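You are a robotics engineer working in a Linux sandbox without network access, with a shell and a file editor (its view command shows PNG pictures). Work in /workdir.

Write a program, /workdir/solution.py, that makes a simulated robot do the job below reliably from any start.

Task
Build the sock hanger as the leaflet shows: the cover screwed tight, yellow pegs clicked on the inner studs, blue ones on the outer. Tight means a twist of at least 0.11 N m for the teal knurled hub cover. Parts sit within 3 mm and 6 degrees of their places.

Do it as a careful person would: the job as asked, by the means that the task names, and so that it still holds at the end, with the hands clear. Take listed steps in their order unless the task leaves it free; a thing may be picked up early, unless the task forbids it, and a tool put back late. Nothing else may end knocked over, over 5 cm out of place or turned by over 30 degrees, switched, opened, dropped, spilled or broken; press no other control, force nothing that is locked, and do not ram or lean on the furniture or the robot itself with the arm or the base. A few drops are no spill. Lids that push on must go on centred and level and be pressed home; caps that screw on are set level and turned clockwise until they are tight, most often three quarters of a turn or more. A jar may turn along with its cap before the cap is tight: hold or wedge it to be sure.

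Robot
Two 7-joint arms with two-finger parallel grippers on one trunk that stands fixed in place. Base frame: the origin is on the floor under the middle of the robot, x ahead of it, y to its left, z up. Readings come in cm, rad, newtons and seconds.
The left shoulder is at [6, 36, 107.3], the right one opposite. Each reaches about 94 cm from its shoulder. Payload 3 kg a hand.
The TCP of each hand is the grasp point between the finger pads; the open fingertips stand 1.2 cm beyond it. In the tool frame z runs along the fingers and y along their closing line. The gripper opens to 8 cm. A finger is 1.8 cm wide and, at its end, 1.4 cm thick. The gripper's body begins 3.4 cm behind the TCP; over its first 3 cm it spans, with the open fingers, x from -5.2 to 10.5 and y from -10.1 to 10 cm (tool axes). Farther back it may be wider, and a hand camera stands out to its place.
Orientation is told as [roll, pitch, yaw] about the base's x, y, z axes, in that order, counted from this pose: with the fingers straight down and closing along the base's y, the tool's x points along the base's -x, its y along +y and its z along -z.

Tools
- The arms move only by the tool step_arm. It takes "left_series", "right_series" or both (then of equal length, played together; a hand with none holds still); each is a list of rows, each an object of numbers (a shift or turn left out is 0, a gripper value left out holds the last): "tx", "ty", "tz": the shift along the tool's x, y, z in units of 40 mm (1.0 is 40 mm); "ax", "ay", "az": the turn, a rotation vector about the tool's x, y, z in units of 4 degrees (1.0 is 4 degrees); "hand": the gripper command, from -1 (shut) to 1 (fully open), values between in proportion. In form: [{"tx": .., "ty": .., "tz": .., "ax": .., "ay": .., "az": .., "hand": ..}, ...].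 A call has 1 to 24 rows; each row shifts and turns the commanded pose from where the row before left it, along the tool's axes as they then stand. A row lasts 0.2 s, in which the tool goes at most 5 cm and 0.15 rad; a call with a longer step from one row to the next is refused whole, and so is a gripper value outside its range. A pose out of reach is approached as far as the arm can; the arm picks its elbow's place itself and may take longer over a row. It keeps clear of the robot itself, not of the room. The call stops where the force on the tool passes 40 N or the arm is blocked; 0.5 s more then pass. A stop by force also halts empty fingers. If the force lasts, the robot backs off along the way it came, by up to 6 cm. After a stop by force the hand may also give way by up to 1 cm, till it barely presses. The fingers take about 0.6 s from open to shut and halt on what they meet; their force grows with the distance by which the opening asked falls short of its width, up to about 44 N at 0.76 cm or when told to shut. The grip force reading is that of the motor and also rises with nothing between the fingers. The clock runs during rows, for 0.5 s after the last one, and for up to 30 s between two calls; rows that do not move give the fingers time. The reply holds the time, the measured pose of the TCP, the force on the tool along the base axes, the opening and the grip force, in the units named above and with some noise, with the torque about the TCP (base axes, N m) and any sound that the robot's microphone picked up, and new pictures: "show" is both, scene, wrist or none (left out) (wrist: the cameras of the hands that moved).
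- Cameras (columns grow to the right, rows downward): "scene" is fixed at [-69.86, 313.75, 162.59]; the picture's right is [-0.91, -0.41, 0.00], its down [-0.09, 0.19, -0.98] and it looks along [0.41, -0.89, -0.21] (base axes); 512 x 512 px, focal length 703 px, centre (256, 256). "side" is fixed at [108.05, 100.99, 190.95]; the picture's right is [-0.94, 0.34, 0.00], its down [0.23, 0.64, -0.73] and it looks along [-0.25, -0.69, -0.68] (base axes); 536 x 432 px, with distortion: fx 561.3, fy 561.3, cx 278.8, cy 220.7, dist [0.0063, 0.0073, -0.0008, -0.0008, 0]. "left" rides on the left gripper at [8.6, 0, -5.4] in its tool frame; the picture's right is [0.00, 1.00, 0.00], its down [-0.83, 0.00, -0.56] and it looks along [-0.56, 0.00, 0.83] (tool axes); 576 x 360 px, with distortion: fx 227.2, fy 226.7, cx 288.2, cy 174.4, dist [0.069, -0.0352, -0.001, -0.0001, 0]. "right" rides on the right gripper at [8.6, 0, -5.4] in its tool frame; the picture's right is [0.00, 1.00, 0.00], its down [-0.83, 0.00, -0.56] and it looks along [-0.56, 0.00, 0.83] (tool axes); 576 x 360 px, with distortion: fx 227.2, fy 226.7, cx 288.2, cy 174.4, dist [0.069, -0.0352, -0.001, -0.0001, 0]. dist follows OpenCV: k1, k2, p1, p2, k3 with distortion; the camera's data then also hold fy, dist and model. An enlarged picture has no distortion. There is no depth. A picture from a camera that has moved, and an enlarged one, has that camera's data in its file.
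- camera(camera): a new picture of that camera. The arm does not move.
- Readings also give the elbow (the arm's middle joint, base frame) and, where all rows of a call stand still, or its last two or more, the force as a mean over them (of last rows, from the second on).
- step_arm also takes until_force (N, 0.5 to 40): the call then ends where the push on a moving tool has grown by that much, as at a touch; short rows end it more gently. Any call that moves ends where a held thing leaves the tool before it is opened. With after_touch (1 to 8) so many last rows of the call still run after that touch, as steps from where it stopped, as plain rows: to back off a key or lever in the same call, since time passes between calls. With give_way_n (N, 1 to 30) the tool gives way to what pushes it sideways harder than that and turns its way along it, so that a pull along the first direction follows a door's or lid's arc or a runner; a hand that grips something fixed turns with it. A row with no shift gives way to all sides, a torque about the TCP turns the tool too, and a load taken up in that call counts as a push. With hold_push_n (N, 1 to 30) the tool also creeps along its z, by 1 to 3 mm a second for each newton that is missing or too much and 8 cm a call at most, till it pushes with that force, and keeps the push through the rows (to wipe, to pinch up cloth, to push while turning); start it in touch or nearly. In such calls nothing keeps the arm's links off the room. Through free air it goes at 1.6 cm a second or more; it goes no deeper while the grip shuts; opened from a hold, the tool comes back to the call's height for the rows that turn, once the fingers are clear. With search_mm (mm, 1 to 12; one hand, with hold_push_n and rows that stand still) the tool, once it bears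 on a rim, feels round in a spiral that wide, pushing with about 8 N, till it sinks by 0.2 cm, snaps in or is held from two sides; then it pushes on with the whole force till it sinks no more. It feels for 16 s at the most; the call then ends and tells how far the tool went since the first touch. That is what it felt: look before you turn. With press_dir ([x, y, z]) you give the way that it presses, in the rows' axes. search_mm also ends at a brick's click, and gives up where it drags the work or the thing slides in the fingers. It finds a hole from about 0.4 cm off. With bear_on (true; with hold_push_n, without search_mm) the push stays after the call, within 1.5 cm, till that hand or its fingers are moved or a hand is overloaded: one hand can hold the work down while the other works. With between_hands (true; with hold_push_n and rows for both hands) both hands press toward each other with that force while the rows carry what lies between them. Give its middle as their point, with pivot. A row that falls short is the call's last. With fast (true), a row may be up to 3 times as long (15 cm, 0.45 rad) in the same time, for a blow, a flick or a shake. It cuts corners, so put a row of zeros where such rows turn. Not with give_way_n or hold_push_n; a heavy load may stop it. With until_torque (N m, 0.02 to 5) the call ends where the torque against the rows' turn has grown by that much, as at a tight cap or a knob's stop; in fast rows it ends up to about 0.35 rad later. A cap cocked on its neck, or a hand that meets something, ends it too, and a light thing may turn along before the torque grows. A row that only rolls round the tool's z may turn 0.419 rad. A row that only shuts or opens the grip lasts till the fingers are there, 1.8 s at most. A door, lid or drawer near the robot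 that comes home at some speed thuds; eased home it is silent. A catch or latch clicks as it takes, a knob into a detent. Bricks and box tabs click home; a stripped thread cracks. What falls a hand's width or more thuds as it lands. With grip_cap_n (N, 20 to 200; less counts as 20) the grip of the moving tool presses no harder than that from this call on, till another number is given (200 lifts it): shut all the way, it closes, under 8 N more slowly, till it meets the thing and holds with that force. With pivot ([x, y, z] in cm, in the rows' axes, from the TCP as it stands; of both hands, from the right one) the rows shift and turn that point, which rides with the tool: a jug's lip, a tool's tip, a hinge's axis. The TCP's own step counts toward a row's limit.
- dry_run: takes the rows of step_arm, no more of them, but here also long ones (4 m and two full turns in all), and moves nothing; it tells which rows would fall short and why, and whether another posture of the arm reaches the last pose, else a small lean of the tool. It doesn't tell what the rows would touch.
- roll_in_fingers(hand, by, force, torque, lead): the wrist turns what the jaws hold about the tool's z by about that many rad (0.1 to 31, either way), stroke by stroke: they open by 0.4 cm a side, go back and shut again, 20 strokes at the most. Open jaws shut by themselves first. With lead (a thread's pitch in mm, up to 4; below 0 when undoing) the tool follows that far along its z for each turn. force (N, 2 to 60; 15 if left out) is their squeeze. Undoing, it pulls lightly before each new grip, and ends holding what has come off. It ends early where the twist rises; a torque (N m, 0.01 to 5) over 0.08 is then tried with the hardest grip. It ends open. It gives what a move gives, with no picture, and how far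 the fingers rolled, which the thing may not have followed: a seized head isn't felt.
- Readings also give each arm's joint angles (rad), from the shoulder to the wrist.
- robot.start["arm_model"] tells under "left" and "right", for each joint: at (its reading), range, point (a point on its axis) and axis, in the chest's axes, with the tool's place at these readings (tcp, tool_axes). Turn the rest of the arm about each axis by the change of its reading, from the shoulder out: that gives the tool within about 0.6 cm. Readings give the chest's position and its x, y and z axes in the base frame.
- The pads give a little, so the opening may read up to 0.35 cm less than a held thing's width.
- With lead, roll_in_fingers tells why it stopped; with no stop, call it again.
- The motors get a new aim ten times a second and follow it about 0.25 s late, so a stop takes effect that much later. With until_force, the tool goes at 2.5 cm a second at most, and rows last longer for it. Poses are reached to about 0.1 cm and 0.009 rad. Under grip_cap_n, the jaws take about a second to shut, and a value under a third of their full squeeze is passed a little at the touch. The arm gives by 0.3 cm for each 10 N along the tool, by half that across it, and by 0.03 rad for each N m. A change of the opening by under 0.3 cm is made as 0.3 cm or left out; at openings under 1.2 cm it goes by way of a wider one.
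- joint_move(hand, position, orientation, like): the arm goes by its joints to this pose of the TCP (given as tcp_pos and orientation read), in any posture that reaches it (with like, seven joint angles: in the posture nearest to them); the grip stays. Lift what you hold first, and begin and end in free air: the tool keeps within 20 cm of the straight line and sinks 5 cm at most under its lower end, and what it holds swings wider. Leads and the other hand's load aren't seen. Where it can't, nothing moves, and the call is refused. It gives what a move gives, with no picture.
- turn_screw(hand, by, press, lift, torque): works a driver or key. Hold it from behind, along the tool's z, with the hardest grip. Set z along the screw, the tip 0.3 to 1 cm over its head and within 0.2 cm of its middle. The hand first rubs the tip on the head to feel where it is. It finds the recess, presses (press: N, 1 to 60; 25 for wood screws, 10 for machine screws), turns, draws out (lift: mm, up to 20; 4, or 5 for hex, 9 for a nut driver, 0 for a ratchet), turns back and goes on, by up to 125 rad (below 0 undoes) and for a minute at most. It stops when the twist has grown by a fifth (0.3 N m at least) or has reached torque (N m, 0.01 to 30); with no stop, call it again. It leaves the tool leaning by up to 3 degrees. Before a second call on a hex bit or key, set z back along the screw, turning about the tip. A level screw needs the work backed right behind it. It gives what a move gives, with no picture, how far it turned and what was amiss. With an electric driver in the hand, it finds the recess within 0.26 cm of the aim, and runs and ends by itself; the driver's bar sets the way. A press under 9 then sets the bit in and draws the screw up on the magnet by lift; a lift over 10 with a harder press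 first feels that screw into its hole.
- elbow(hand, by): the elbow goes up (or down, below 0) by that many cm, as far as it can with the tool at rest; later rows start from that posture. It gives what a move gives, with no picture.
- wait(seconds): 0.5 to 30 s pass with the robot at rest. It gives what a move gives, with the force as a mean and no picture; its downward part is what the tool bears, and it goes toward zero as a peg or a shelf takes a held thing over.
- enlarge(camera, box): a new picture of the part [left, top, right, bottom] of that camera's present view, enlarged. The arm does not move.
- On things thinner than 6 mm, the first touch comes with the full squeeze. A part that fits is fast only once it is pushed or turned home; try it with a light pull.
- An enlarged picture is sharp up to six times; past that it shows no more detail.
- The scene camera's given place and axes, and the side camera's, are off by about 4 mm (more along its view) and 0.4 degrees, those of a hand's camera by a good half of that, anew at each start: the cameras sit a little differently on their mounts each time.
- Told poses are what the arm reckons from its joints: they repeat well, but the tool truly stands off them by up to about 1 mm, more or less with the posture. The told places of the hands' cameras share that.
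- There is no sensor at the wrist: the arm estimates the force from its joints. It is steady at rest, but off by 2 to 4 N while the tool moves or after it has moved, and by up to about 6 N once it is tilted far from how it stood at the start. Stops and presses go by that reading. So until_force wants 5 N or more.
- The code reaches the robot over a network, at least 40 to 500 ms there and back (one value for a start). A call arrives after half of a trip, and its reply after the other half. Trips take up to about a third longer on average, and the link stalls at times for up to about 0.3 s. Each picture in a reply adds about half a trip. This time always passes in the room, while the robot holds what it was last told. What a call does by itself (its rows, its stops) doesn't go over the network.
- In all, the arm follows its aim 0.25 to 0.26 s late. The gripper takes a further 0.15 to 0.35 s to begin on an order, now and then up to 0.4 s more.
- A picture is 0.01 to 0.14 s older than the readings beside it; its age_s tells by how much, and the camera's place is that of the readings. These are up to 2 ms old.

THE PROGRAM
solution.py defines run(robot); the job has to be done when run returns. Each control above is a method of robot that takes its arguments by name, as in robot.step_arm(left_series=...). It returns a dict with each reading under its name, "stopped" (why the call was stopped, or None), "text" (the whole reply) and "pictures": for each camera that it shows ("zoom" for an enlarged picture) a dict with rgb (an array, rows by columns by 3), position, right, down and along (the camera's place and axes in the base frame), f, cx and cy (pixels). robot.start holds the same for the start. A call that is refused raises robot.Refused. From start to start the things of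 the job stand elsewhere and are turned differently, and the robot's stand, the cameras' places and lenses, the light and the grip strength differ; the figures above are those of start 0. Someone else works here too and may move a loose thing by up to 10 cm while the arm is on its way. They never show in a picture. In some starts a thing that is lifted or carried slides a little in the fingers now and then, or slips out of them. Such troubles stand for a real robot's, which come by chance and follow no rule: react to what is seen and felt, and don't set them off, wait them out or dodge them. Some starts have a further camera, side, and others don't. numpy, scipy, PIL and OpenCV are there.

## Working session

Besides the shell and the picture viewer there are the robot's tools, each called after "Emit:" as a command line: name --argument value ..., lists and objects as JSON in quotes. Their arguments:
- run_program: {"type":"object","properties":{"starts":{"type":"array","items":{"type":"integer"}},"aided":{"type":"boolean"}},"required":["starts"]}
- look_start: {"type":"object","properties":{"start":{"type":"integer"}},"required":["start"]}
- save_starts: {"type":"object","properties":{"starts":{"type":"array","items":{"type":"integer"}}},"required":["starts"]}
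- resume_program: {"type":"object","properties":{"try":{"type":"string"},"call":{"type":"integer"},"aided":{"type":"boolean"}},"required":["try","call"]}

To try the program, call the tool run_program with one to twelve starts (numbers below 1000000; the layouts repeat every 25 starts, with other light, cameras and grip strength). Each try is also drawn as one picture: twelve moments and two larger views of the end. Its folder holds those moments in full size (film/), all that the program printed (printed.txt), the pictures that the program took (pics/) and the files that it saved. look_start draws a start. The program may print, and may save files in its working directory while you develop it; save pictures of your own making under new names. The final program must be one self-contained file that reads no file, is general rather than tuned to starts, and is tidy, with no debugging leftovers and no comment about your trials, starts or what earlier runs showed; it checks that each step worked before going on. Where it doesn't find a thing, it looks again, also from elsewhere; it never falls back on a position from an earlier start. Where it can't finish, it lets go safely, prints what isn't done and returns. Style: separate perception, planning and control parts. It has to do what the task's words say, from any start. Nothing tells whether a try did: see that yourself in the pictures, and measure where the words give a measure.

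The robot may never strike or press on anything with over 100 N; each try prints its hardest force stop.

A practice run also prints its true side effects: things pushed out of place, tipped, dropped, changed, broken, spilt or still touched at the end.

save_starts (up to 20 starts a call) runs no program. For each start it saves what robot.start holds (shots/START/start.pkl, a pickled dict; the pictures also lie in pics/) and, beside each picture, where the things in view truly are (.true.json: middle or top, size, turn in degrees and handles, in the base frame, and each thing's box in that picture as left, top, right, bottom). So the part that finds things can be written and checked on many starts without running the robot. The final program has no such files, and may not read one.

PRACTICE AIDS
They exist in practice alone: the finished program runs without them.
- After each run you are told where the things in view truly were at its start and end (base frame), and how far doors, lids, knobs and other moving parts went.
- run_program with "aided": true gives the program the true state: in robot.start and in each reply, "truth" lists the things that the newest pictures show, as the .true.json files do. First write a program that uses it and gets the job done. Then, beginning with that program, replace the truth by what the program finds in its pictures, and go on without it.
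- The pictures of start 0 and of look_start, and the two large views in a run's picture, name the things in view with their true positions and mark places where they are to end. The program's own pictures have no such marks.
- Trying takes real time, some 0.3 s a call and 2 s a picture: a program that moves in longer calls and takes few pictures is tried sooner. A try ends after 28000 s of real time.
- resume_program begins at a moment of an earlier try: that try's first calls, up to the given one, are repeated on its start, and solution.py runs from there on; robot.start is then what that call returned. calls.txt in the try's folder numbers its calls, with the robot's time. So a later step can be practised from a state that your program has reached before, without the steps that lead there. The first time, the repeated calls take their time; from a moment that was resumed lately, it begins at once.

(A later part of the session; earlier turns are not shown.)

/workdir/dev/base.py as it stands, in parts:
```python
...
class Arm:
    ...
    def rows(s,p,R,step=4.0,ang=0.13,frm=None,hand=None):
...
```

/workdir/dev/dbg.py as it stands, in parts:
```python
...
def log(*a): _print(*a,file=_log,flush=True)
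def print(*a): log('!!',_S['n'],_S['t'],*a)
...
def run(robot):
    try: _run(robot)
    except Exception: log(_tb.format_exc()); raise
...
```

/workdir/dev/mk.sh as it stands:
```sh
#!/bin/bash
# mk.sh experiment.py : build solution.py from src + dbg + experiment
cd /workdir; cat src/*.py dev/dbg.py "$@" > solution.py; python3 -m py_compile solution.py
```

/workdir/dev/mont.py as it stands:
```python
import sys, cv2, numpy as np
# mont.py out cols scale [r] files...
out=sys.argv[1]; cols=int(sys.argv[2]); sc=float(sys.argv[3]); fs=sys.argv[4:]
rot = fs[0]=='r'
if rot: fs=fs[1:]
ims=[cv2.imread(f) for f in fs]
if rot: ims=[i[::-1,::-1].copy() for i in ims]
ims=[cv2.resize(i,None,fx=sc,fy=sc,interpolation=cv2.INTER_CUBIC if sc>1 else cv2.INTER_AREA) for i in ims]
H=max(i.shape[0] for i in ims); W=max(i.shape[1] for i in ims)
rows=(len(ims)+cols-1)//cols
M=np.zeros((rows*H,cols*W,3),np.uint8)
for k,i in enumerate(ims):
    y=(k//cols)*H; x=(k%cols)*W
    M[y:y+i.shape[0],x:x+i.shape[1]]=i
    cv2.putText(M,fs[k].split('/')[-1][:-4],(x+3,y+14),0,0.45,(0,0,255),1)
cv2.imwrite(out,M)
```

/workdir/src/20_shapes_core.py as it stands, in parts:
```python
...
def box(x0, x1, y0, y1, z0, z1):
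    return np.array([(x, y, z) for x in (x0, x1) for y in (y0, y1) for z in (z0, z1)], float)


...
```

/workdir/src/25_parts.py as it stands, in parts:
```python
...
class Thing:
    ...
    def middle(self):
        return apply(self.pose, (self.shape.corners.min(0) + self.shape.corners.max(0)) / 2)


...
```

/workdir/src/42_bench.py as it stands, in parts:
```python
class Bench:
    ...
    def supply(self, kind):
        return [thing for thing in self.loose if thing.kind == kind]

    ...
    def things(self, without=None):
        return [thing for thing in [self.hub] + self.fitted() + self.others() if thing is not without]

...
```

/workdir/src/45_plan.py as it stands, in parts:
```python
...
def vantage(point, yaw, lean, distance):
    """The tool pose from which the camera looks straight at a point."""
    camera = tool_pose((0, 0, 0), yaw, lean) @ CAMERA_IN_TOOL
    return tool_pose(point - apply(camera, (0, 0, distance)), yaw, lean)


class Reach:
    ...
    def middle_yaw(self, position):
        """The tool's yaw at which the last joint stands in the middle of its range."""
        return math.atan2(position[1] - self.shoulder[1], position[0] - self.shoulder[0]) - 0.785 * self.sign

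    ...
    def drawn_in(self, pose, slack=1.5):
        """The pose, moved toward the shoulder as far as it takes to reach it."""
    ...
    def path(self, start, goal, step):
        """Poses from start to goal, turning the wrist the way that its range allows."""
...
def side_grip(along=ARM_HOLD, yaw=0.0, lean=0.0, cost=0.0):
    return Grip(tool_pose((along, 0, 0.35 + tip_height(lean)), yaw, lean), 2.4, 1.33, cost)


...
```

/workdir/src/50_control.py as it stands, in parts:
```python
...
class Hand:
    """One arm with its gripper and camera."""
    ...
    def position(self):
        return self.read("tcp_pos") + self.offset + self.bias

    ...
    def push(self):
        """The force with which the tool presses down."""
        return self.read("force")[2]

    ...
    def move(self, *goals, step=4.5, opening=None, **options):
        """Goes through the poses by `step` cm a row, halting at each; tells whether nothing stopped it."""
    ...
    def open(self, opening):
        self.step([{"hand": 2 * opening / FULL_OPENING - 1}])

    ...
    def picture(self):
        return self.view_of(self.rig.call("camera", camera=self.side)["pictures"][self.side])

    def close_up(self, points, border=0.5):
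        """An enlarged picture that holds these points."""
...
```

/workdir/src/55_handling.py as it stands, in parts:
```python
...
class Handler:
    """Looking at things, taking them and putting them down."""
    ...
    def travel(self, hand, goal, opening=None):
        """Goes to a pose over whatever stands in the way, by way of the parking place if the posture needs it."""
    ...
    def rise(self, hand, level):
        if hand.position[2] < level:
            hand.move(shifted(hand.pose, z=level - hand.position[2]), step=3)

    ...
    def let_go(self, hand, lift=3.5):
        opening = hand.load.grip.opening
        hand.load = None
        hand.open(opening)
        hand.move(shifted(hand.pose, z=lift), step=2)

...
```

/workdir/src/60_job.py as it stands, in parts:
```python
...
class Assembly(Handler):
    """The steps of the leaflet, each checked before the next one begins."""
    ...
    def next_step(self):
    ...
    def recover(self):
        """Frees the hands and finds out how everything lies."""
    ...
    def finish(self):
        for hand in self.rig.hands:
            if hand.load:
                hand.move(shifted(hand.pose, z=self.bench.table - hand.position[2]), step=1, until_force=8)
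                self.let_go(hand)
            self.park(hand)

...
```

View /tmp/m.png

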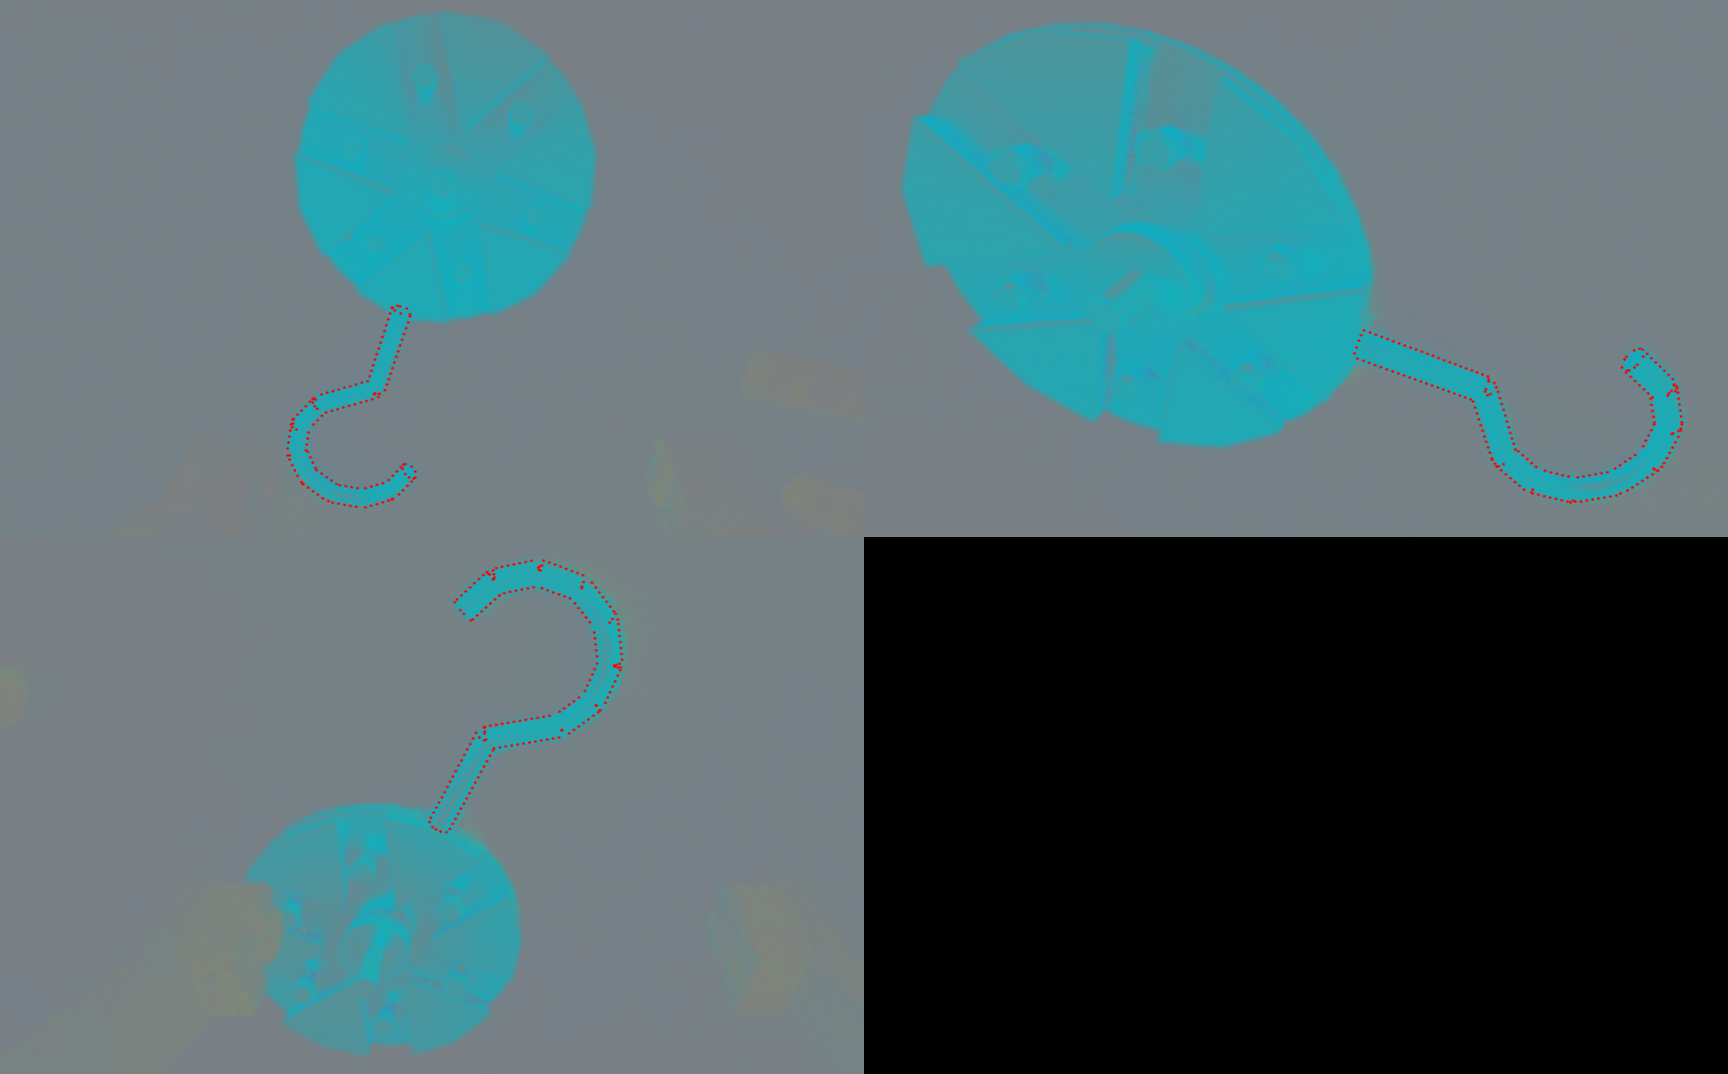

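```bash
cd /workdir
cat > dev/slip.py <<'EOF'

# ---- practice-only drop injector ----
import random as _random
_rng=_random.Random()
DROP={'arm':0.0,'cover':0.0,'yellow':0.0,'blue':0.0}; _D={'armed':False,'left':99,'seeded':False}
_travel=Handler.travel
def _drop_travel(self,hand,goal,opening=None):
    if not _D['seeded']:
        _D['seeded']=True; _rng.seed(int(hand.lens['rgb'].sum()))
    _D['armed']=bool(hand.load) and _D['left']>0 and _rng.random()<DROP.get(hand.load.thing.kind,0) and hand
    try: return _travel(self,hand,goal,opening)
    finally: _D['armed']=False
Handler.travel=_drop_travel
_step=Hand.step
def _drop_step(self,rows,**o):
    if _D['armed'] is self and len(rows)>4:
        _D['armed']=False; _D['left']-=1
        k=_rng.randrange(1,len(rows)-2); rows=[dict(r) for r in rows[:k+3]]
        rows[k]['hand']=2*(self.width+1.2)/8-1
        _step(self,rows,**o); log('  DROP',_S['n'],self.load.thing.kind,'row',k,self.position)
        _step(self,[{'hand':-1}]); self.rig.reading['stopped']='dropped'
        return False
    return _step(self,rows,**o)
Hand.step=_drop_step
EOF
cat > dev/e11.py <<'EOF'
def _run(robot):
    job=Assembly(robot); bench=job.bench; L,R=job.rig.hands
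    DROP.update(arm=0.75,cover=1.0); seen=[]; bad=[]
    def truth():
        return job.rig.reading.get('truth') or []
    def after_drop(kind):
        h=L if kind=='arm' else R
        p=h.position.copy(); job.let_go(h); job.rise(h,92)
        h.move(h.reach.drawn_in(vantage(np.array([p[0],p[1],108.]),math.pi,0.6,0)),opening=8); h.picture()
        name='arm' if kind=='arm' else 'cover'
        c=[t for t in truth() if t['name'].endswith(name) and not any(math.dist(t['centre'][:2],o.middle[:2])<0.8 for o in bench.things() if o.kind==kind)]
        for t in c:
            log('LANDED',kind,t['centre'],t['size'],t['yaw'],t['tilt'],t['foot_top_z'],'from',p)
            if t['tilt']>2 or t['foot_top_z'][0]>74.2:
                if any(math.dist(t['centre'],b)<0.3 for b in bad): continue
                bad.append(t['centre']); pt=np.array(t['centre'])
                for turn in (1.9,0,-1.9):
                    yaw=h.reach.middle_yaw(pt)+turn
                    job.travel(h,h.reach.drawn_in(vantage(pt,yaw,0.15,22)),8.0)
                    h.close_up(pt+box(-8,8,-8,8,-1,1),0); log('ODDVIEW',_S['n'],h.side,h.mount.tolist(),h.bias.tolist())
    for k in range(16):
        try:
            job.recover()
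            bench.loose=[t for t in bench.loose if not any(math.dist(t.middle[:2],b[:2])<2.5 for b in bad)]
            while True:
                st=job.next_step()
                if st==job.fit_arm and (not bench.supply('arm') or k>10): st=job.fit_cover
                if st==job.tighten: return job.finish()
                st()
        except Mishap as e:
            print('mishap',e)
            if 'not in the jaws' in str(e): after_drop('arm' if 'arm' in str(e) else 'cover')
            if 'no cover' in str(e) or ('cover' in str(e) and any(abs(b[1])<99 for b in bad) and 'not where' in str(e)): break
    job.finish()
EOF
sed -i 's/0.35 + tip_height(lean)), yaw, lean), 2.4/0.55 + tip_height(lean)), yaw, lean), 2.4/' src/45_plan.py
dev/mk.sh dev/slip.py dev/e11.py
```

```text
(no output)
```

Emit:
run_program --starts '[300,302,305,306,308,311]' --aided true

```text
start 300: the program ran to its end; ended at 1131 s after 558 calls; force stops 0; side effects: none; picture: runs/022_start300/film.png
truly, at the start (base frame, cm): teal hanger hub middle [77.4, 3.6, 75.3], turned -72.0 degrees; white hanger arm middle [62.2, 22.3, 75.1], turned -91.0 degrees; white hanger arm middle [66.2, 24.1, 75.1], turned -82.0 degrees; white hanger arm middle [71.2, 25.5, 75.1], turned -82.0 degrees; white hanger arm middle [75.8, 24.6, 75.1], turned -97.0 degrees; white hanger arm middle [91.2, 29.2, 75.1], turned -103.0 degrees; white hanger arm middle [84.1, 30.8, 75.1], turned -79.0 degrees; teal knurled hub cover middle [59.2, -28.6, 75.0], turned -84.0 degrees; yellow hanger peg middle [70.8, -27.6, 78.0], turned -62.0 degrees; yellow hanger peg middle [82.6, -38.3, 78.0], turned -62.0 degrees; yellow hanger peg middle [75.4, -36.5, 78.0], turned -62.0 degrees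; yellow hanger peg middle [78.0, -29.5, 78.0], turned -62.0 degrees; yellow hanger peg middle [82.8, -26.9, 78.0], turned -62.0 degrees; yellow hanger peg middle [85.2, -31.3, 78.0], turned -62.0 degrees; blue hanger peg middle [73.1, -32.1, 78.0], turned -62.0 degrees; blue hanger peg middle [77.8, -40.9, 78.0], turned -62.0 degrees
truly, at the end (base frame, cm): teal hanger hub middle [71.6, 1.5, 75.3], turned -95.0 degrees; white hanger arm middle [66.2, -7.1, 75.1], turned -95.0 degrees; white hanger arm middle [60.4, 2.6, 75.1], turned -119.0 degrees; white hanger arm middle [73.7, -0.7, 75.4], turned -55.0 degrees; white hanger arm middle [75.8, 24.6, 75.1], turned -97.0 degrees; white hanger arm middle [91.2, 29.2, 75.1], turned -103.0 degrees; white hanger arm middle [84.1, 30.8, 75.1], turned -79.0 degrees; teal knurled hub cover middle [59.2, -28.6, 75.0], turned -84.0 degrees; yellow hanger peg middle [70.8, -27.6, 78.0], turned -62.0 degrees; yellow hanger peg middle [82.6, -38.3, 78.0], turned -62.0 degrees; yellow hanger peg middle [75.4, -36.5, 78.0], turned -62.0 degrees; yellow hanger peg middle [78.0, -29.5, 78.0], turned -62.0 degrees; yellow hanger peg middle [82.8, -26.9, 78.0], turned -62.0 degrees; yellow hanger peg middle [85.2, -31.3, 78.0], turned -62.0 degrees; blue hanger peg middle [73.1, -32.1, 78.0], turned -62.0 degrees; blue hanger peg middle [77.8, -40.9, 78.0], turned -62.0 degrees

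start 302: the program crashed; ended at 534 s after 295 calls; force stops 0; side effects: none; picture: runs/022_start302/film.png
truly, at the start (base frame, cm): teal hanger hub middle [70.1, -2.1, 75.3], turned -113.0 degrees; white hanger arm middle [62.1, 31.4, 75.1], turned -89.0 degrees; white hanger arm middle [60.4, 15.6, 75.1], turned -86.0 degrees; white hanger arm middle [71.8, 24.0, 75.1], turned -87.0 degrees; white hanger arm middle [76.5, 27.8, 75.1], turned -84.0 degrees; white hanger arm middle [91.3, 22.4, 75.1], turned -75.0 degrees; white hanger arm middle [80.9, 21.8, 75.1], turned -86.0 degrees; teal knurled hub cover middle [61.8, -22.5, 75.0], turned -67.0 degrees; yellow hanger peg middle [73.6, -24.4, 78.0], turned -90.0 degrees; yellow hanger peg middle [79.0, -39.4, 78.0], turned -90.0 degrees; yellow hanger peg middle [73.6, -34.4, 78.0], turned -90.0 degrees; yellow hanger peg middle [79.1, -29.4, 78.0], turned -90.0 degrees; yellow hanger peg middle [84.6, -29.5, 78.0], turned -90.0 degrees; yellow hanger peg middle [84.6, -34.5, 78.0], turned -90.0 degrees; blue hanger peg middle [73.6, -29.4, 78.0], turned -90.0 degrees; blue hanger peg middle [73.5, -39.4, 78.0], turned -90.0 degrees
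truly, at the end (base frame, cm): teal hanger hub middle [71.6, 1.6, 75.3], turned -95.0 degrees; white hanger arm middle [62.1, 31.4, 75.1], turned -89.0 degrees; white hanger arm middle [63.2, 3.2, 76.1], turned -96.0 degrees; white hanger arm middle [69.1, 11.3, 74.7], turned -64.0 degrees; white hanger arm middle [56.3, -14.2, 75.1], turned -94.0 degrees; white hanger arm middle [91.3, 22.4, 75.1], turned -75.0 degrees; white hanger arm middle [70.3, 9.9, 76.5], turned -116.0 degrees; teal knurled hub cover middle [61.8, -22.5, 75.0], turned -67.0 degrees; yellow hanger peg middle [73.6, -24.4, 78.0], turned -90.0 degrees; yellow hanger peg middle [73.6, -34.4, 78.0], turned -90.0 degrees; yellow hanger peg middle [79.1, -29.4, 78.0], turned -90.0 degrees; yellow hanger peg middle [84.6, -29.5, 78.0], turned -90.0 degrees; yellow hanger peg middle [84.6, -34.5, 78.0], turned -90.0 degrees; blue hanger peg middle [73.6, -29.4, 78.0], turned -90.0 degrees; blue hanger peg middle [79.1, -24.4, 78.0], turned -90.0 degrees; blue hanger peg middle [79.1, -34.4, 78.0], turned -90.0 degrees
last):
  File "solution.py", line 1912, in _run
    st()
    ~~^^
  File "solution.py", line 1815, in g
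    r=f(self,*a,**k)
  File "solution.py", line 1564, in site_hub
    self.move_hanger(site)
    ~~~~~~~~~~~~~~~~^^^^^^
  File "solution.py", line 1815, in g
    r=f(self,*a,**k)
  File "solution.py", line 1573, in move_hanger
    self.clear(np.vstack([apply(pose, own) for pose in (way if bench.filled else [goal])]), goal)
    ~~~~~~~~~~^^^^^^^^^^^^^^^^^^^^^^^^^^^^^^^^^^^^^^^^^^^^^^^^^^^^^^^^^^^^^^^^^^^^^^^^^^^^^^^^^^^
  File "solution.py", line 1557, in clear
    if not Terrain(self.bench, [thing], 0.8).bare(points) and not self.set_aside(thing, site):
                                                                  ~~~~~~~~~~~~~~^^^^^^^^^^^^^
  File "solution.py", line 1815, in g
    r=f(self,*a,**k)
  File "solution.py", line 1470, in set_aside
    self.put_down(plan.hand, plan.goal)
    ~~~~~~~~~~~~~^^^^^^^^^^^^^^^^^^^^^^
  File "solution.py", line 1815, in g
    r=f(self,*a,**k)
  File "solution.py", line 1448, in put_down
    self.travel(hand, hand.tool_for(shifted(goal, z=0.8)))
    ~~~~~~~~~~~^^^^^^^^^^^^^^^^^^^^^^^^^^^^^^^^^^^^^^^^^^^
  File "solution.py", line 1870, in _drop_travel
    try: return _travel(self,hand,goal,opening)
                ~~~~~~~^^^^^^^^^^^^^^^^^^^^^^^^
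  File "solution.py", line 1312, in travel
    self.check_grip(hand)
    ~~~~~~~~~~~~~~~^^^^^^
  File "solution.py", line 1407, in check_grip
    raise Mishap(f"the {hand.load.thing.kind} part is not in the jaws")
<run_path>.Mishap: the arm part is not in the jaws

During handling of the above exception, another exception occurred:

Traceback (most recent call last):
  File "solution.py", line 1840, in run
    try: _run(robot)
         ~~~~^^^^^^^
  File "solution.py", line 1915, in _run
    if 'not in the jaws' in str(e): after_drop('arm' if 'arm' in str(e) else 'cover')
                                    ~~~~~~~~~~^^^^^^^^^^^^^^^^^^^^^^^^^^^^^^^^^^^^^^^
  File "solution.py", line 1891, in after_drop
    p=h.position.copy(); job.let_go(h); job.rise(h,92)
                         ~~~~~~~~~~^^^
  File "solution.py", line 1441, in let_go
    opening = hand.load.grip.opening
              ^^^^^^^^^^^^^^
AttributeError: 'NoneType' object has no attribute 'grip'

start 305: the program ran to its end; ended at 962 s after 583 calls; force stops 0; side effects: none; picture: runs/022_start305/film.png
truly, at the start (base frame, cm): teal hanger hub middle [79.1, -0.5, 75.3], turned -82.0 degrees; white hanger arm middle [57.6, 32.6, 75.1], turned -86.0 degrees; white hanger arm middle [64.0, 24.4, 75.1], turned -83.0 degrees; white hanger arm middle [71.6, 22.8, 75.1], turned -94.0 degrees; white hanger arm middle [76.5, 29.7, 75.1], turned -93.0 degrees; white hanger arm middle [90.4, 23.5, 75.1], turned -92.0 degrees; white hanger arm middle [83.0, 30.3, 75.1], turned -89.0 degrees; teal knurled hub cover middle [60.5, -30.1, 75.0], turned -82.0 degrees; yellow hanger peg middle [70.7, -19.7, 78.0], turned -51.0 degrees; yellow hanger peg middle [84.4, -28.0, 78.0],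 turned -51.0 degrees; yellow hanger peg middle [77.0, -27.5, 78.0], turned -51.0 degrees; yellow hanger peg middle [78.1, -20.2, 78.0], turned -51.0 degrees; yellow hanger peg middle [82.4, -16.7, 78.0], turned -51.0 degrees; yellow hanger peg middle [85.6, -20.6, 78.0], turned -51.0 degrees; blue hanger peg middle [73.9, -23.6, 78.0], turned -51.0 degrees; blue hanger peg middle [80.1, -31.4, 78.0], turned -51.0 degrees
truly, at the end (base frame, cm): teal hanger hub middle [71.5, 3.6, 75.3], turned -95.0 degrees; white hanger arm middle [57.6, 32.6, 75.1], turned -86.0 degrees; white hanger arm middle [64.0, 24.4, 75.1], turned -83.0 degrees; white hanger arm middle [68.7, 5.1, 76.3], turned -90.0 degrees; white hanger arm middle [76.5, 29.7, 75.1], turned -93.0 degrees; white hanger arm middle [90.4, 23.5, 75.1], turned -92.0 degrees; white hanger arm middle [83.0, 30.3, 75.1], turned -89.0 degrees; teal knurled hub cover middle [60.5, -30.1, 75.0], turned -82.0 degrees; yellow hanger peg middle [70.7, -19.7, 78.0], turned -51.0 degrees; yellow hanger peg middle [84.4, -28.0, 78.0], turned -51.0 degrees; yellow hanger peg middle [77.0, -27.5, 78.0], turned -51.0 degrees; yellow hanger peg middle [78.1, -20.2, 78.0], turned -51.0 degrees; yellow hanger peg middle [82.4, -16.7, 78.0], turned -51.0 degrees; yellow hanger peg middle [85.6, -20.6, 78.0], turned -51.0 degrees; blue hanger peg middle [73.9, -23.6, 78.0], turned -51.0 degrees; blue hanger peg middle [80.1, -31.4, 78.0], turned -51.0 degrees

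start 306: the program ran to its end; ended at 734 s after 413 calls; force stops 7, the hardest at 51 N; side effects: none; picture: runs/022_start306/film.png
truly, at the start (base frame, cm): teal hanger hub middle [76.1, -2.9, 75.3], turned -120.0 degrees; white hanger arm middle [57.3, 22.3, 75.1], turned -83.0 degrees; white hanger arm middle [63.6, 28.8, 75.1], turned -106.0 degrees; white hanger arm middle [69.7, 30.1, 75.1], turned -84.0 degrees; white hanger arm middle [75.5, 27.9, 75.1], turned -78.0 degrees; white hanger arm middle [80.8, 30.3, 75.1], turned -92.0 degrees; white hanger arm middle [85.5, 30.5, 75.1], turned -90.0 degrees; teal knurled hub cover middle [59.8, -23.1, 75.0], turned -58.0 degrees; yellow hanger peg middle [71.6, -26.2, 78.0], turned -82.0 degrees; yellow hanger peg middle [79.2, -40.3, 78.0], turned -82.0 degrees; yellow hanger peg middle [73.0, -36.1, 78.0], turned -82.0 degrees; yellow hanger peg middle [77.8, -30.4, 78.0], turned -82.0 degrees; yellow hanger peg middle [83.2, -29.6, 78.0], turned -82.0 degrees; yellow hanger peg middle [83.9, -34.6, 78.0], turned -82.0 degrees; blue hanger peg middle [72.3, -31.2, 78.0], turned -82.0 degrees; blue hanger peg middle [77.1, -25.4, 78.0], turned -82.0 degrees
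truly, at the end (base frame, cm): teal hanger hub middle [72.0, 1.6, 75.3], turned -95.0 degrees; white hanger arm middle [66.7, -7.0, 75.1], turned -94.0 degrees; white hanger arm middle [56.5, -0.4, 75.1], turned -141.0 degrees; white hanger arm middle [59.3, -1.9, 75.1], turned -154.0 degrees; white hanger arm middle [61.2, 7.0, 74.7], turned -143.0 degrees; white hanger arm middle [74.9, -3.1, 75.1], turned -34.0 degrees; white hanger arm middle [75.5, 5.9, 75.1], turned 27.0 degrees; teal knurled hub cover middle [62.0, -10.5, 75.8], turned 17.0 degrees; yellow hanger peg middle [71.6, -26.2, 78.0], turned -82.0 degrees; yellow hanger peg middle [79.2, -40.3, 78.0], turned -82.0 degrees; yellow hanger peg middle [73.0, -36.1, 78.0], turned -82.0 degrees; yellow hanger peg middle [77.8, -30.4, 78.0], turned -82.0 degrees; yellow hanger peg middle [83.2, -29.6, 78.0], turned -82.0 degrees; yellow hanger peg middle [83.9, -34.6, 78.0], turned -82.0 degrees; blue hanger peg middle [72.3, -31.2, 78.0], turned -82.0 degrees; blue hanger peg middle [73.8, -41.1, 78.0], turned -82.0 degrees

start 308: the program ran to its end; ended at 938 s after 570 calls; force stops 0; side effects: none; picture: runs/022_start308/film.png
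truly, at the start (base frame, cm): teal hanger hub middle [72.7, 5.7, 75.3], turned -113.0 degrees; white hanger arm middle [57.2, 22.8, 75.1], turned -104.0 degrees; white hanger arm middle [63.0, 29.8, 75.1], turned -81.0 degrees; white hanger arm middle [69.8, 26.1, 75.1], turned -90.0 degrees; white hanger arm middle [74.4, 23.8, 75.1], turned -87.0 degrees; white hanger arm middle [79.5, 32.7, 75.1], turned -91.0 degrees; white hanger arm middle [84.7, 32.4, 75.1], turned -110.0 degrees; teal knurled hub cover middle [65.0, -14.9, 75.0], turned -70.0 degrees; yellow hanger peg middle [76.3, -23.7, 78.0], turned -90.0 degrees; yellow hanger peg middle [81.8, -38.7, 78.0], turned -90.0 degrees; yellow hanger peg middle [76.3, -33.7, 78.0], turned -90.0 degrees; yellow hanger peg middle [81.8, -28.7, 78.0], turned -90.0 degrees; yellow hanger peg middle [87.3, -28.6, 78.0], turned -90.0 degrees; yellow hanger peg middle [87.3, -33.6, 78.0], turned -90.0 degrees; blue hanger peg middle [76.3, -28.7, 78.0], turned -90.0 degrees; blue hanger peg middle [76.3, -38.7, 78.0], turned -90.0 degrees
truly, at the end (base frame, cm): teal hanger hub middle [73.6, 6.0, 75.3], turned -91.0 degrees; white hanger arm middle [70.6, 7.7, 76.4], turned -53.0 degrees; white hanger arm middle [63.0, 29.8, 75.1], turned -81.0 degrees; white hanger arm middle [61.2, 1.6, 75.1], turned -151.0 degrees; white hanger arm middle [68.9, -3.0, 75.1], turned -91.0 degrees; white hanger arm middle [79.5, 32.7, 75.1], turned -91.0 degrees; white hanger arm middle [84.7, 32.4, 75.1], turned -110.0 degrees; teal knurled hub cover middle [65.0, -14.9, 75.0], turned -70.0 degrees; yellow hanger peg middle [76.3, -23.7, 78.0], turned -90.0 degrees; yellow hanger peg middle [81.8, -38.7, 78.0], turned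 -90.0 degrees; yellow hanger peg middle [76.3, -33.7, 78.0], turned -90.0 degrees; yellow hanger peg middle [81.8, -28.7, 78.0], turned -90.0 degrees; yellow hanger peg middle [87.3, -28.6, 78.0], turned -90.0 degrees; yellow hanger peg middle [87.3, -33.6, 78.0], turned -90.0 degrees; blue hanger peg middle [76.3, -28.7, 78.0], turned -90.0 degrees; blue hanger peg middle [76.3, -38.7, 78.0], turned -90.0 degrees

start 311: the program ran to its end; ended at 641 s after 324 calls; force stops 0; side effects: none; picture: runs/022_start311/film.png
truly, at the start (base frame, cm): teal hanger hub middle [76.7, 3.3, 75.3], turned -98.0 degrees; white hanger arm middle [58.0, 27.3, 75.1], turned -83.0 degrees; white hanger arm middle [62.0, 20.0, 75.1], turned -92.0 degrees; white hanger arm middle [68.8, 23.4, 75.1], turned -116.0 degrees; white hanger arm middle [75.2, 29.1, 75.1], turned -85.0 degrees; white hanger arm middle [90.0, 30.1, 75.1], turned -98.0 degrees; white hanger arm middle [82.4, 26.5, 75.1], turned -71.0 degrees; teal knurled hub cover middle [62.1, -30.6, 75.0], turned -95.0 degrees; yellow hanger peg middle [72.2, -22.5, 78.0], turned -59.0 degrees; yellow hanger peg middle [84.7, -32.4, 78.0], turned -59.0 degrees; yellow hanger peg middle [77.4, -31.0, 78.0], turned -59.0 degrees; yellow hanger peg middle [79.5, -23.9, 78.0], turned -59.0 degrees; yellow hanger peg middle [84.2, -21.0, 78.0], turned -59.0 degrees; yellow hanger peg middle [86.8, -25.3, 78.0], turned -59.0 degrees; blue hanger peg middle [74.8, -26.7, 78.0], turned -59.0 degrees; blue hanger peg middle [80.0, -35.3, 78.0], turned -59.0 degrees
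truly, at the end (base frame, cm): teal hanger hub middle [71.6, 1.7, 75.3], turned -95.0 degrees; white hanger arm middle [59.2, 15.6, 74.7], turned -89.0 degrees; white hanger arm middle [62.0, 20.0, 75.1], turned -92.0 degrees; white hanger arm middle [62.0, 6.4, 75.1], turned -142.0 degrees; white hanger arm middle [75.2, 29.1, 75.1], turned -85.0 degrees; white hanger arm middle [90.0, 30.1, 75.1], turned -98.0 degrees; white hanger arm middle [82.4, 26.5, 75.1], turned -71.0 degrees; teal knurled hub cover middle [63.6, -4.7, 75.6], turned 113.0 degrees; yellow hanger peg middle [72.2, -22.5, 78.0], turned -59.0 degrees; yellow hanger peg middle [84.7, -32.4, 78.0], turned -59.0 degrees; yellow hanger peg middle [77.4, -31.0, 78.0], turned -59.0 degrees; yellow hanger peg middle [79.5, -23.9, 78.0], turned -59.0 degrees; yellow hanger peg middle [84.2, -21.0, 78.0], turned -59.0 degrees; yellow hanger peg middle [86.8, -25.3, 78.0], turned -59.0 degrees; blue hanger peg middle [74.8, -26.7, 78.0], turned -59.0 degrees; blue hanger peg middle [80.0, -35.3, 78.0], turned -59.0 degrees
```

```bash
cd /workdir; for d in runs/022_*; do echo == $d; grep -E "LANDED|DROP|stopped in" $d/log.txt | sed 's/F=.*j=\[[^]]*\]//' | awk '{k=$2 $3 $4 $5} /LANDED/{if(seen[k]++)next} {print}' | cut -c1-140 | head -24; done
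cat > dev/picof.py <<'EOF'
import glob,json,re
def pics_by_call(d):
    """call number -> picture path, by order"""
    calls=[int(l.split()[0]) for l in open(d+'/calls.txt') if l.split()[-1] in('camera','enlarge')]
    fs=sorted((f for f in glob.glob(d+'/pics/*.png') if not f.split('/')[-1].startswith('000')),key=lambda f:int(f.split('/')[-1].split('_')[0]))
    assert len(fs)==len(calls),(len(fs),len(calls))
    return dict(zip(calls,fs))
def truth_by_call(d):
    return {r['n']:r['truth'] for r in map(json.loads,open(d+'/truth.jsonl'))}
EOF
python3 - <<'EOF'
import sys,glob,subprocess; sys.path.insert(0,'/workdir/dev')
from picof import *
fs=[]
for d in sorted(glob.glob('/workdir/runs/022_*')):
    p=pics_by_call(d); n=[int(l.split()[1]) for l in open(d+'/log.txt') if l.startswith('ODDVIEW')]
    print(d,n); fs+=[p[k] for k in n[1::3]]
subprocess.run(['python3','/workdir/dev/mont.py','/tmp/m.png','4','0.8']+fs)
EOF
```

```text
== runs/022_start300
  DROP 60 arm row 5 [62.98 10.17 79.11]
LANDED arm [63.2, 14.3, 75.1] [13.6, 1.4, 2.3] -108.0 0 [74.0, 76.3] from [62.99 10.17 79.13]
  DROP 81 arm row 6 [60.87 -0.48 79.16]
LANDED arm [60.4, 2.6, 75.1] [13.6, 1.4, 2.3] -119.0 0 [74.0, 76.3] from [60.84 -0.5  79.15]
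  DROP 102 arm row 1 [71.   21.62 79.07]
LANDED arm [71.7, 25.4, 75.1] [13.6, 1.4, 2.3] -87.0 0 [74.0, 76.3] from [70.93 21.45 79.07]
  DROP 123 arm row 9 [71.82 -1.95 79.02]
LANDED arm [73.7, -0.7, 75.4] [13.6, 1.4, 2.3] -55.0 88 [74.0, 76.8] from [71.83 -1.91 79.02]
== runs/022_start302
  DROP 44 arm row 6 [65.9  -1.4  79.52]
LANDED arm [63.5, 2.9, 76.3] [13.6, 1.4, 2.3] -90.0 27 [74.9, 77.6] from [65.9  -1.37 79.52]
  DROP 73 arm row 6 [69.09  6.08 79.59]
LANDED arm [63.5, 2.8, 76.3] [13.6, 1.4, 2.3] -90.0 27 [74.9, 77.6] from [69.06  5.95 79.58]
LANDED arm [69.1, 11.3, 74.7] [13.6, 1.4, 2.3] -64.0 90 [74.0, 75.4] from [69.06  5.95 79.58]
    102 t=205.9 l5 p=[67.02  1.77 78.03] a=[-1.84  0.01]  stopped in row 5 (left hand): the force on the tool changed by as much as was aske
  DROP 127 arm row 3 [76.4  15.71 79.47]
LANDED arm [63.2, 3.3, 76.1] [13.6, 1.4, 2.3] -95.0 0 [74.9, 77.2] from [76.4  15.75 79.46]
LANDED arm [80.2, 20.5, 75.1] [13.6, 1.4, 2.3] -85.0 0 [74.0, 76.3] from [76.4  15.75 79.46]
  DROP 170 arm row 6 [67.48  7.14 79.58]
LANDED arm [70.3, 9.9, 76.5] [13.6, 1.4, 2.3] -116.0 0 [75.4, 77.7] from [67.47  7.09 79.58]
  DROP 294 arm row 5 [ 56.45 -14.22  77.7 ]
== runs/022_start305
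  DROP 42 arm row 8 [67.    0.66 79.28]
LANDED arm [68.7, 5.1, 76.3] [13.6, 1.4, 2.3] -90.0 20 [74.9, 77.6] from [66.98  0.64 79.27]
== runs/022_start306
  DROP 59 arm row 2 [63.37 21.75 77.96]
LANDED arm [63.3, 26.6, 75.1] [13.6, 1.4, 2.3] -110.0 0 [74.0, 76.3] from [63.39 21.7  77.98]
  DROP 80 arm row 10 [60.91 -0.39 77.49]
LANDED arm [66.9, -7.5, 75.1] [13.6, 1.4, 2.3] -94.0 0 [74.0, 76.3] from [60.97 -0.47 77.54]
LANDED arm [58.4, -0.5, 75.5] [13.6, 1.4, 2.3] -145.0 3 [74.0, 77.0] from [60.97 -0.47 77.54]
  DROP 130 arm row 7 [64.07  5.75 78.99]
LANDED arm [58.0, -0.1, 75.5] [13.6, 1.4, 2.3] -141.0 3 [74.0, 76.9] from [64.07  5.73 78.99]
LANDED arm [64.2, 8.5, 75.1] [13.6, 1.4, 2.3] -129.0 0 [74.0, 76.3] from [64.07  5.73 78.99]
  DROP 160 arm row 2 [62.75  2.54 79.02]
LANDED arm [58.0, -0.2, 75.5] [13.6, 1.4, 2.3] -142.0 3 [74.0, 76.9] from [62.73  2.51 79.02]
LANDED arm [61.2, 7.0, 74.7] [13.6, 1.4, 2.3] -143.0 90 [74.0, 75.4] from [62.73  2.51 79.02]
    206 t=376.7 l2 p=[61.26 -0.9  77.28] a=[-2.7   0.16]  stopped in row 2 (left hand): the force on the tool passed its limit at 49 N (the 
    215 t=385.2 l2 p=[61.16 -1.03 77.32] a=[-2.69  0.24]  stopped in row 2 (left hand): the force on the tool passed its limit at 46 N (the 
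    224 t=393.9 l3 p=[61.39 -1.06 77.4 ] a=[-2.69  0.33]  stopped in row 2 (left hand): the force on the tool passed its limit at 49 N (the 
    230 t=399.6 l3 p=[61.25 -1.25 77.39] a=[-2.68  0.41]  stopped in row 3 (left hand): the force on the tool passed its limit at 43 N (the 
    233 t=403.3 l3 p=[61.42 -1.19 77.35] a=[-2.68  0.41]  stopped in row 3 (left hand): the force on the tool passed its limit at 51 N (the 
    238 t=407.4 l3 p=[61.41 -1.09 77.44] a=[-2.68  0.42]  stopped in row 3 (left hand): the force on the tool passed its limit at 45 N (the 
    241 t=411.0 l3 p=[61.39 -0.95 77.16] a=[-2.68  0.42]  stopped in row 2 (left hand): the force on the tool passed its limit at 44 N (the 
  DROP 255 arm row 4 [69.15 47.28 88.76]
LANDED arm [67.6, 48.9, 75.1] [13.6, 1.4, 2.3] -67.0 0 [74.0, 76.3] from [69.15 47.28 88.77]
  DROP 288 arm row 1 [67.44 44.78 79.13]
LANDED arm [56.5, -0.4, 75.1] [13.6, 1.4, 2.3] -141.0 0 [74.0, 76.3] from [67.43 44.74 79.13]
LANDED arm [67.5, 49.0, 75.1] [13.6, 1.4, 2.3] -67.0 0 [74.0, 76.3] from [67.43 44.74 79.13]
  DROP 331 arm row 11 [74.75 10.32 77.81]
== runs/022_start308
  DROP 44 arm row 9 [69.04 -0.34 79.38]
LANDED arm [69.0, -2.9, 75.1] [13.6, 1.4, 2.3] -91.0 0 [74.0, 76.3] from [69.05 -0.34 79.38]
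  DROP 65 arm row 1 [68.89 -0.34 77.5 ]
LANDED arm [68.9, -3.0, 75.1] [13.6, 1.4, 2.3] -91.0 0 [74.0, 76.3] from [68.89 -0.34 77.5 ]
  DROP 99 arm row 3 [66.57 15.9  79.07]
LANDED arm [68.4, 20.3, 75.1] [13.6, 1.4, 2.3] -104.0 0 [74.0, 76.3] from [66.51 15.87 79.02]
  DROP 134 arm row 9 [72.76  5.09 79.57]
LANDED arm [70.6, 7.7, 76.4] [13.6, 1.4, 2.3] -53.0 12 [74.6, 78.2] from [72.69  5.04 79.48]
== runs/022_start311
  DROP 44 arm row 1 [67.78 19.12 79.12]
LANDED arm [68.8, 23.4, 75.1] [13.6, 1.4, 2.3] -116.0 0 [74.0, 76.3] from [67.87 19.18 79.13]
  DROP 65 arm row 6 [62.32  2.74 78.9 ]
LANDED arm [62.0, 6.4, 75.1] [13.6, 1.4, 2.3] -142.0 0 [74.0, 76.3] from [62.29  2.68 78.93]
  DROP 86 arm row 6 [62.52 11.07 79.4 ]
LANDED arm [59.1, 15.7, 74.7] [13.6, 1.4, 2.3] -88.0 90 [74.0, 75.4] from [62.48 11.11 79.41]
    113 t=220.1 l6 p=[62.23 22.6  76.7 ] a=[-1.6 -0. ]  stopped in row 6 (left hand): the force on the tool changed by as much as was asked;
    127 t=250.3 l6 p=[62.25 22.81 76.72] a=[-1.59 -0.  ]  stopped in row 6 (left hand): the force on the tool changed by as much as was aske
    141 t=280.5 l6 p=[62.26 22.62 76.7 ] a=[-1.6 -0. ]  stopped in row 6 (left hand): the force on the tool changed by as much as was asked;
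    155 t=310.9 l5 p=[62.26 22.73 76.73] a=[-1.59  0.01]  stopped in row 5 (left hand): the force on the tool changed by as much as was aske
    169 t=341.1 l6 p=[62.32 22.81 76.75] a=[-1.6 -0. ]  stopped in row 6 (left hand): the force on the tool changed by as much as was asked;
    183 t=371.1 l5 p=[62.23 22.57 76.66] a=[-1.6 -0. ]  stopped in row 5 (left hand): the force on the tool changed by as much as was asked;
    197 t=400.5 l6 p=[62.24 22.58 76.73] a=[-1.6  -0.01]  stopped in row 6 (left hand): the force on the tool changed by as much as was aske
    211 t=430.8 l6 p=[62.3  22.63 76.63] a=[-1.6  0. ]  stopped in row 6 (left hand): the force on the tool changed by as much as was asked;
  DROP 226 cover row 1 [ 62.18 -27.52  79.86]
LANDED cover [62.1, -30.6, 75.0] [8.4, 8.0, 2.1] -95.0 0 [74.0, 76.1] from [ 62.19 -27.43  79.88]
  DROP 247 cover row 5 [ 62.48 -22.02  80.14]
LANDED cover [62.5, -24.7, 75.0] [8.4, 8.0, 2.1] -69.0 0 [74.0, 76.1] from [ 62.49 -21.97  80.21]
  DROP 268 cover row 8 [ 62.79 -14.86  80.42]
LANDED cover [62.8, -16.9, 75.0] [8.4, 8.0, 2.1] -19.0 0 [74.0, 76.1] from [ 62.77 -14.83  80.4 ]
  DROP 289 cover row 12 [63.19 -4.42 81.04]
LANDED cover [63.3, -6.2, 75.0] [8.4, 8.0, 2.1] 59.0 0 [74.0, 76.1] from [63.21 -4.46 81.02]
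  DROP 310 cover row 8 [63.27 -3.64 80.66]
LANDED cover [63.6, -4.7, 75.6] [8.4, 8.0, 2.1] 113.0 8 [73.8, 77.5] from [63.26 -3.64 80.64]
/workdir/runs/022_start300 [132, 134, 136]
/workdir/runs/022_start302 [53, 55, 57, 82, 84, 86, 136, 138, 140, 179, 181, 183]
/workdir/runs/022_start305 [51, 53, 55]
/workdir/runs/022_start306 [89, 91, 93, 139, 141, 143, 169, 171, 173, 397, 399, 401]
/workdir/runs/022_start308 [143, 145, 147]
/workdir/runs/022_start311 [95, 97, 99, 318, 320, 322]
```

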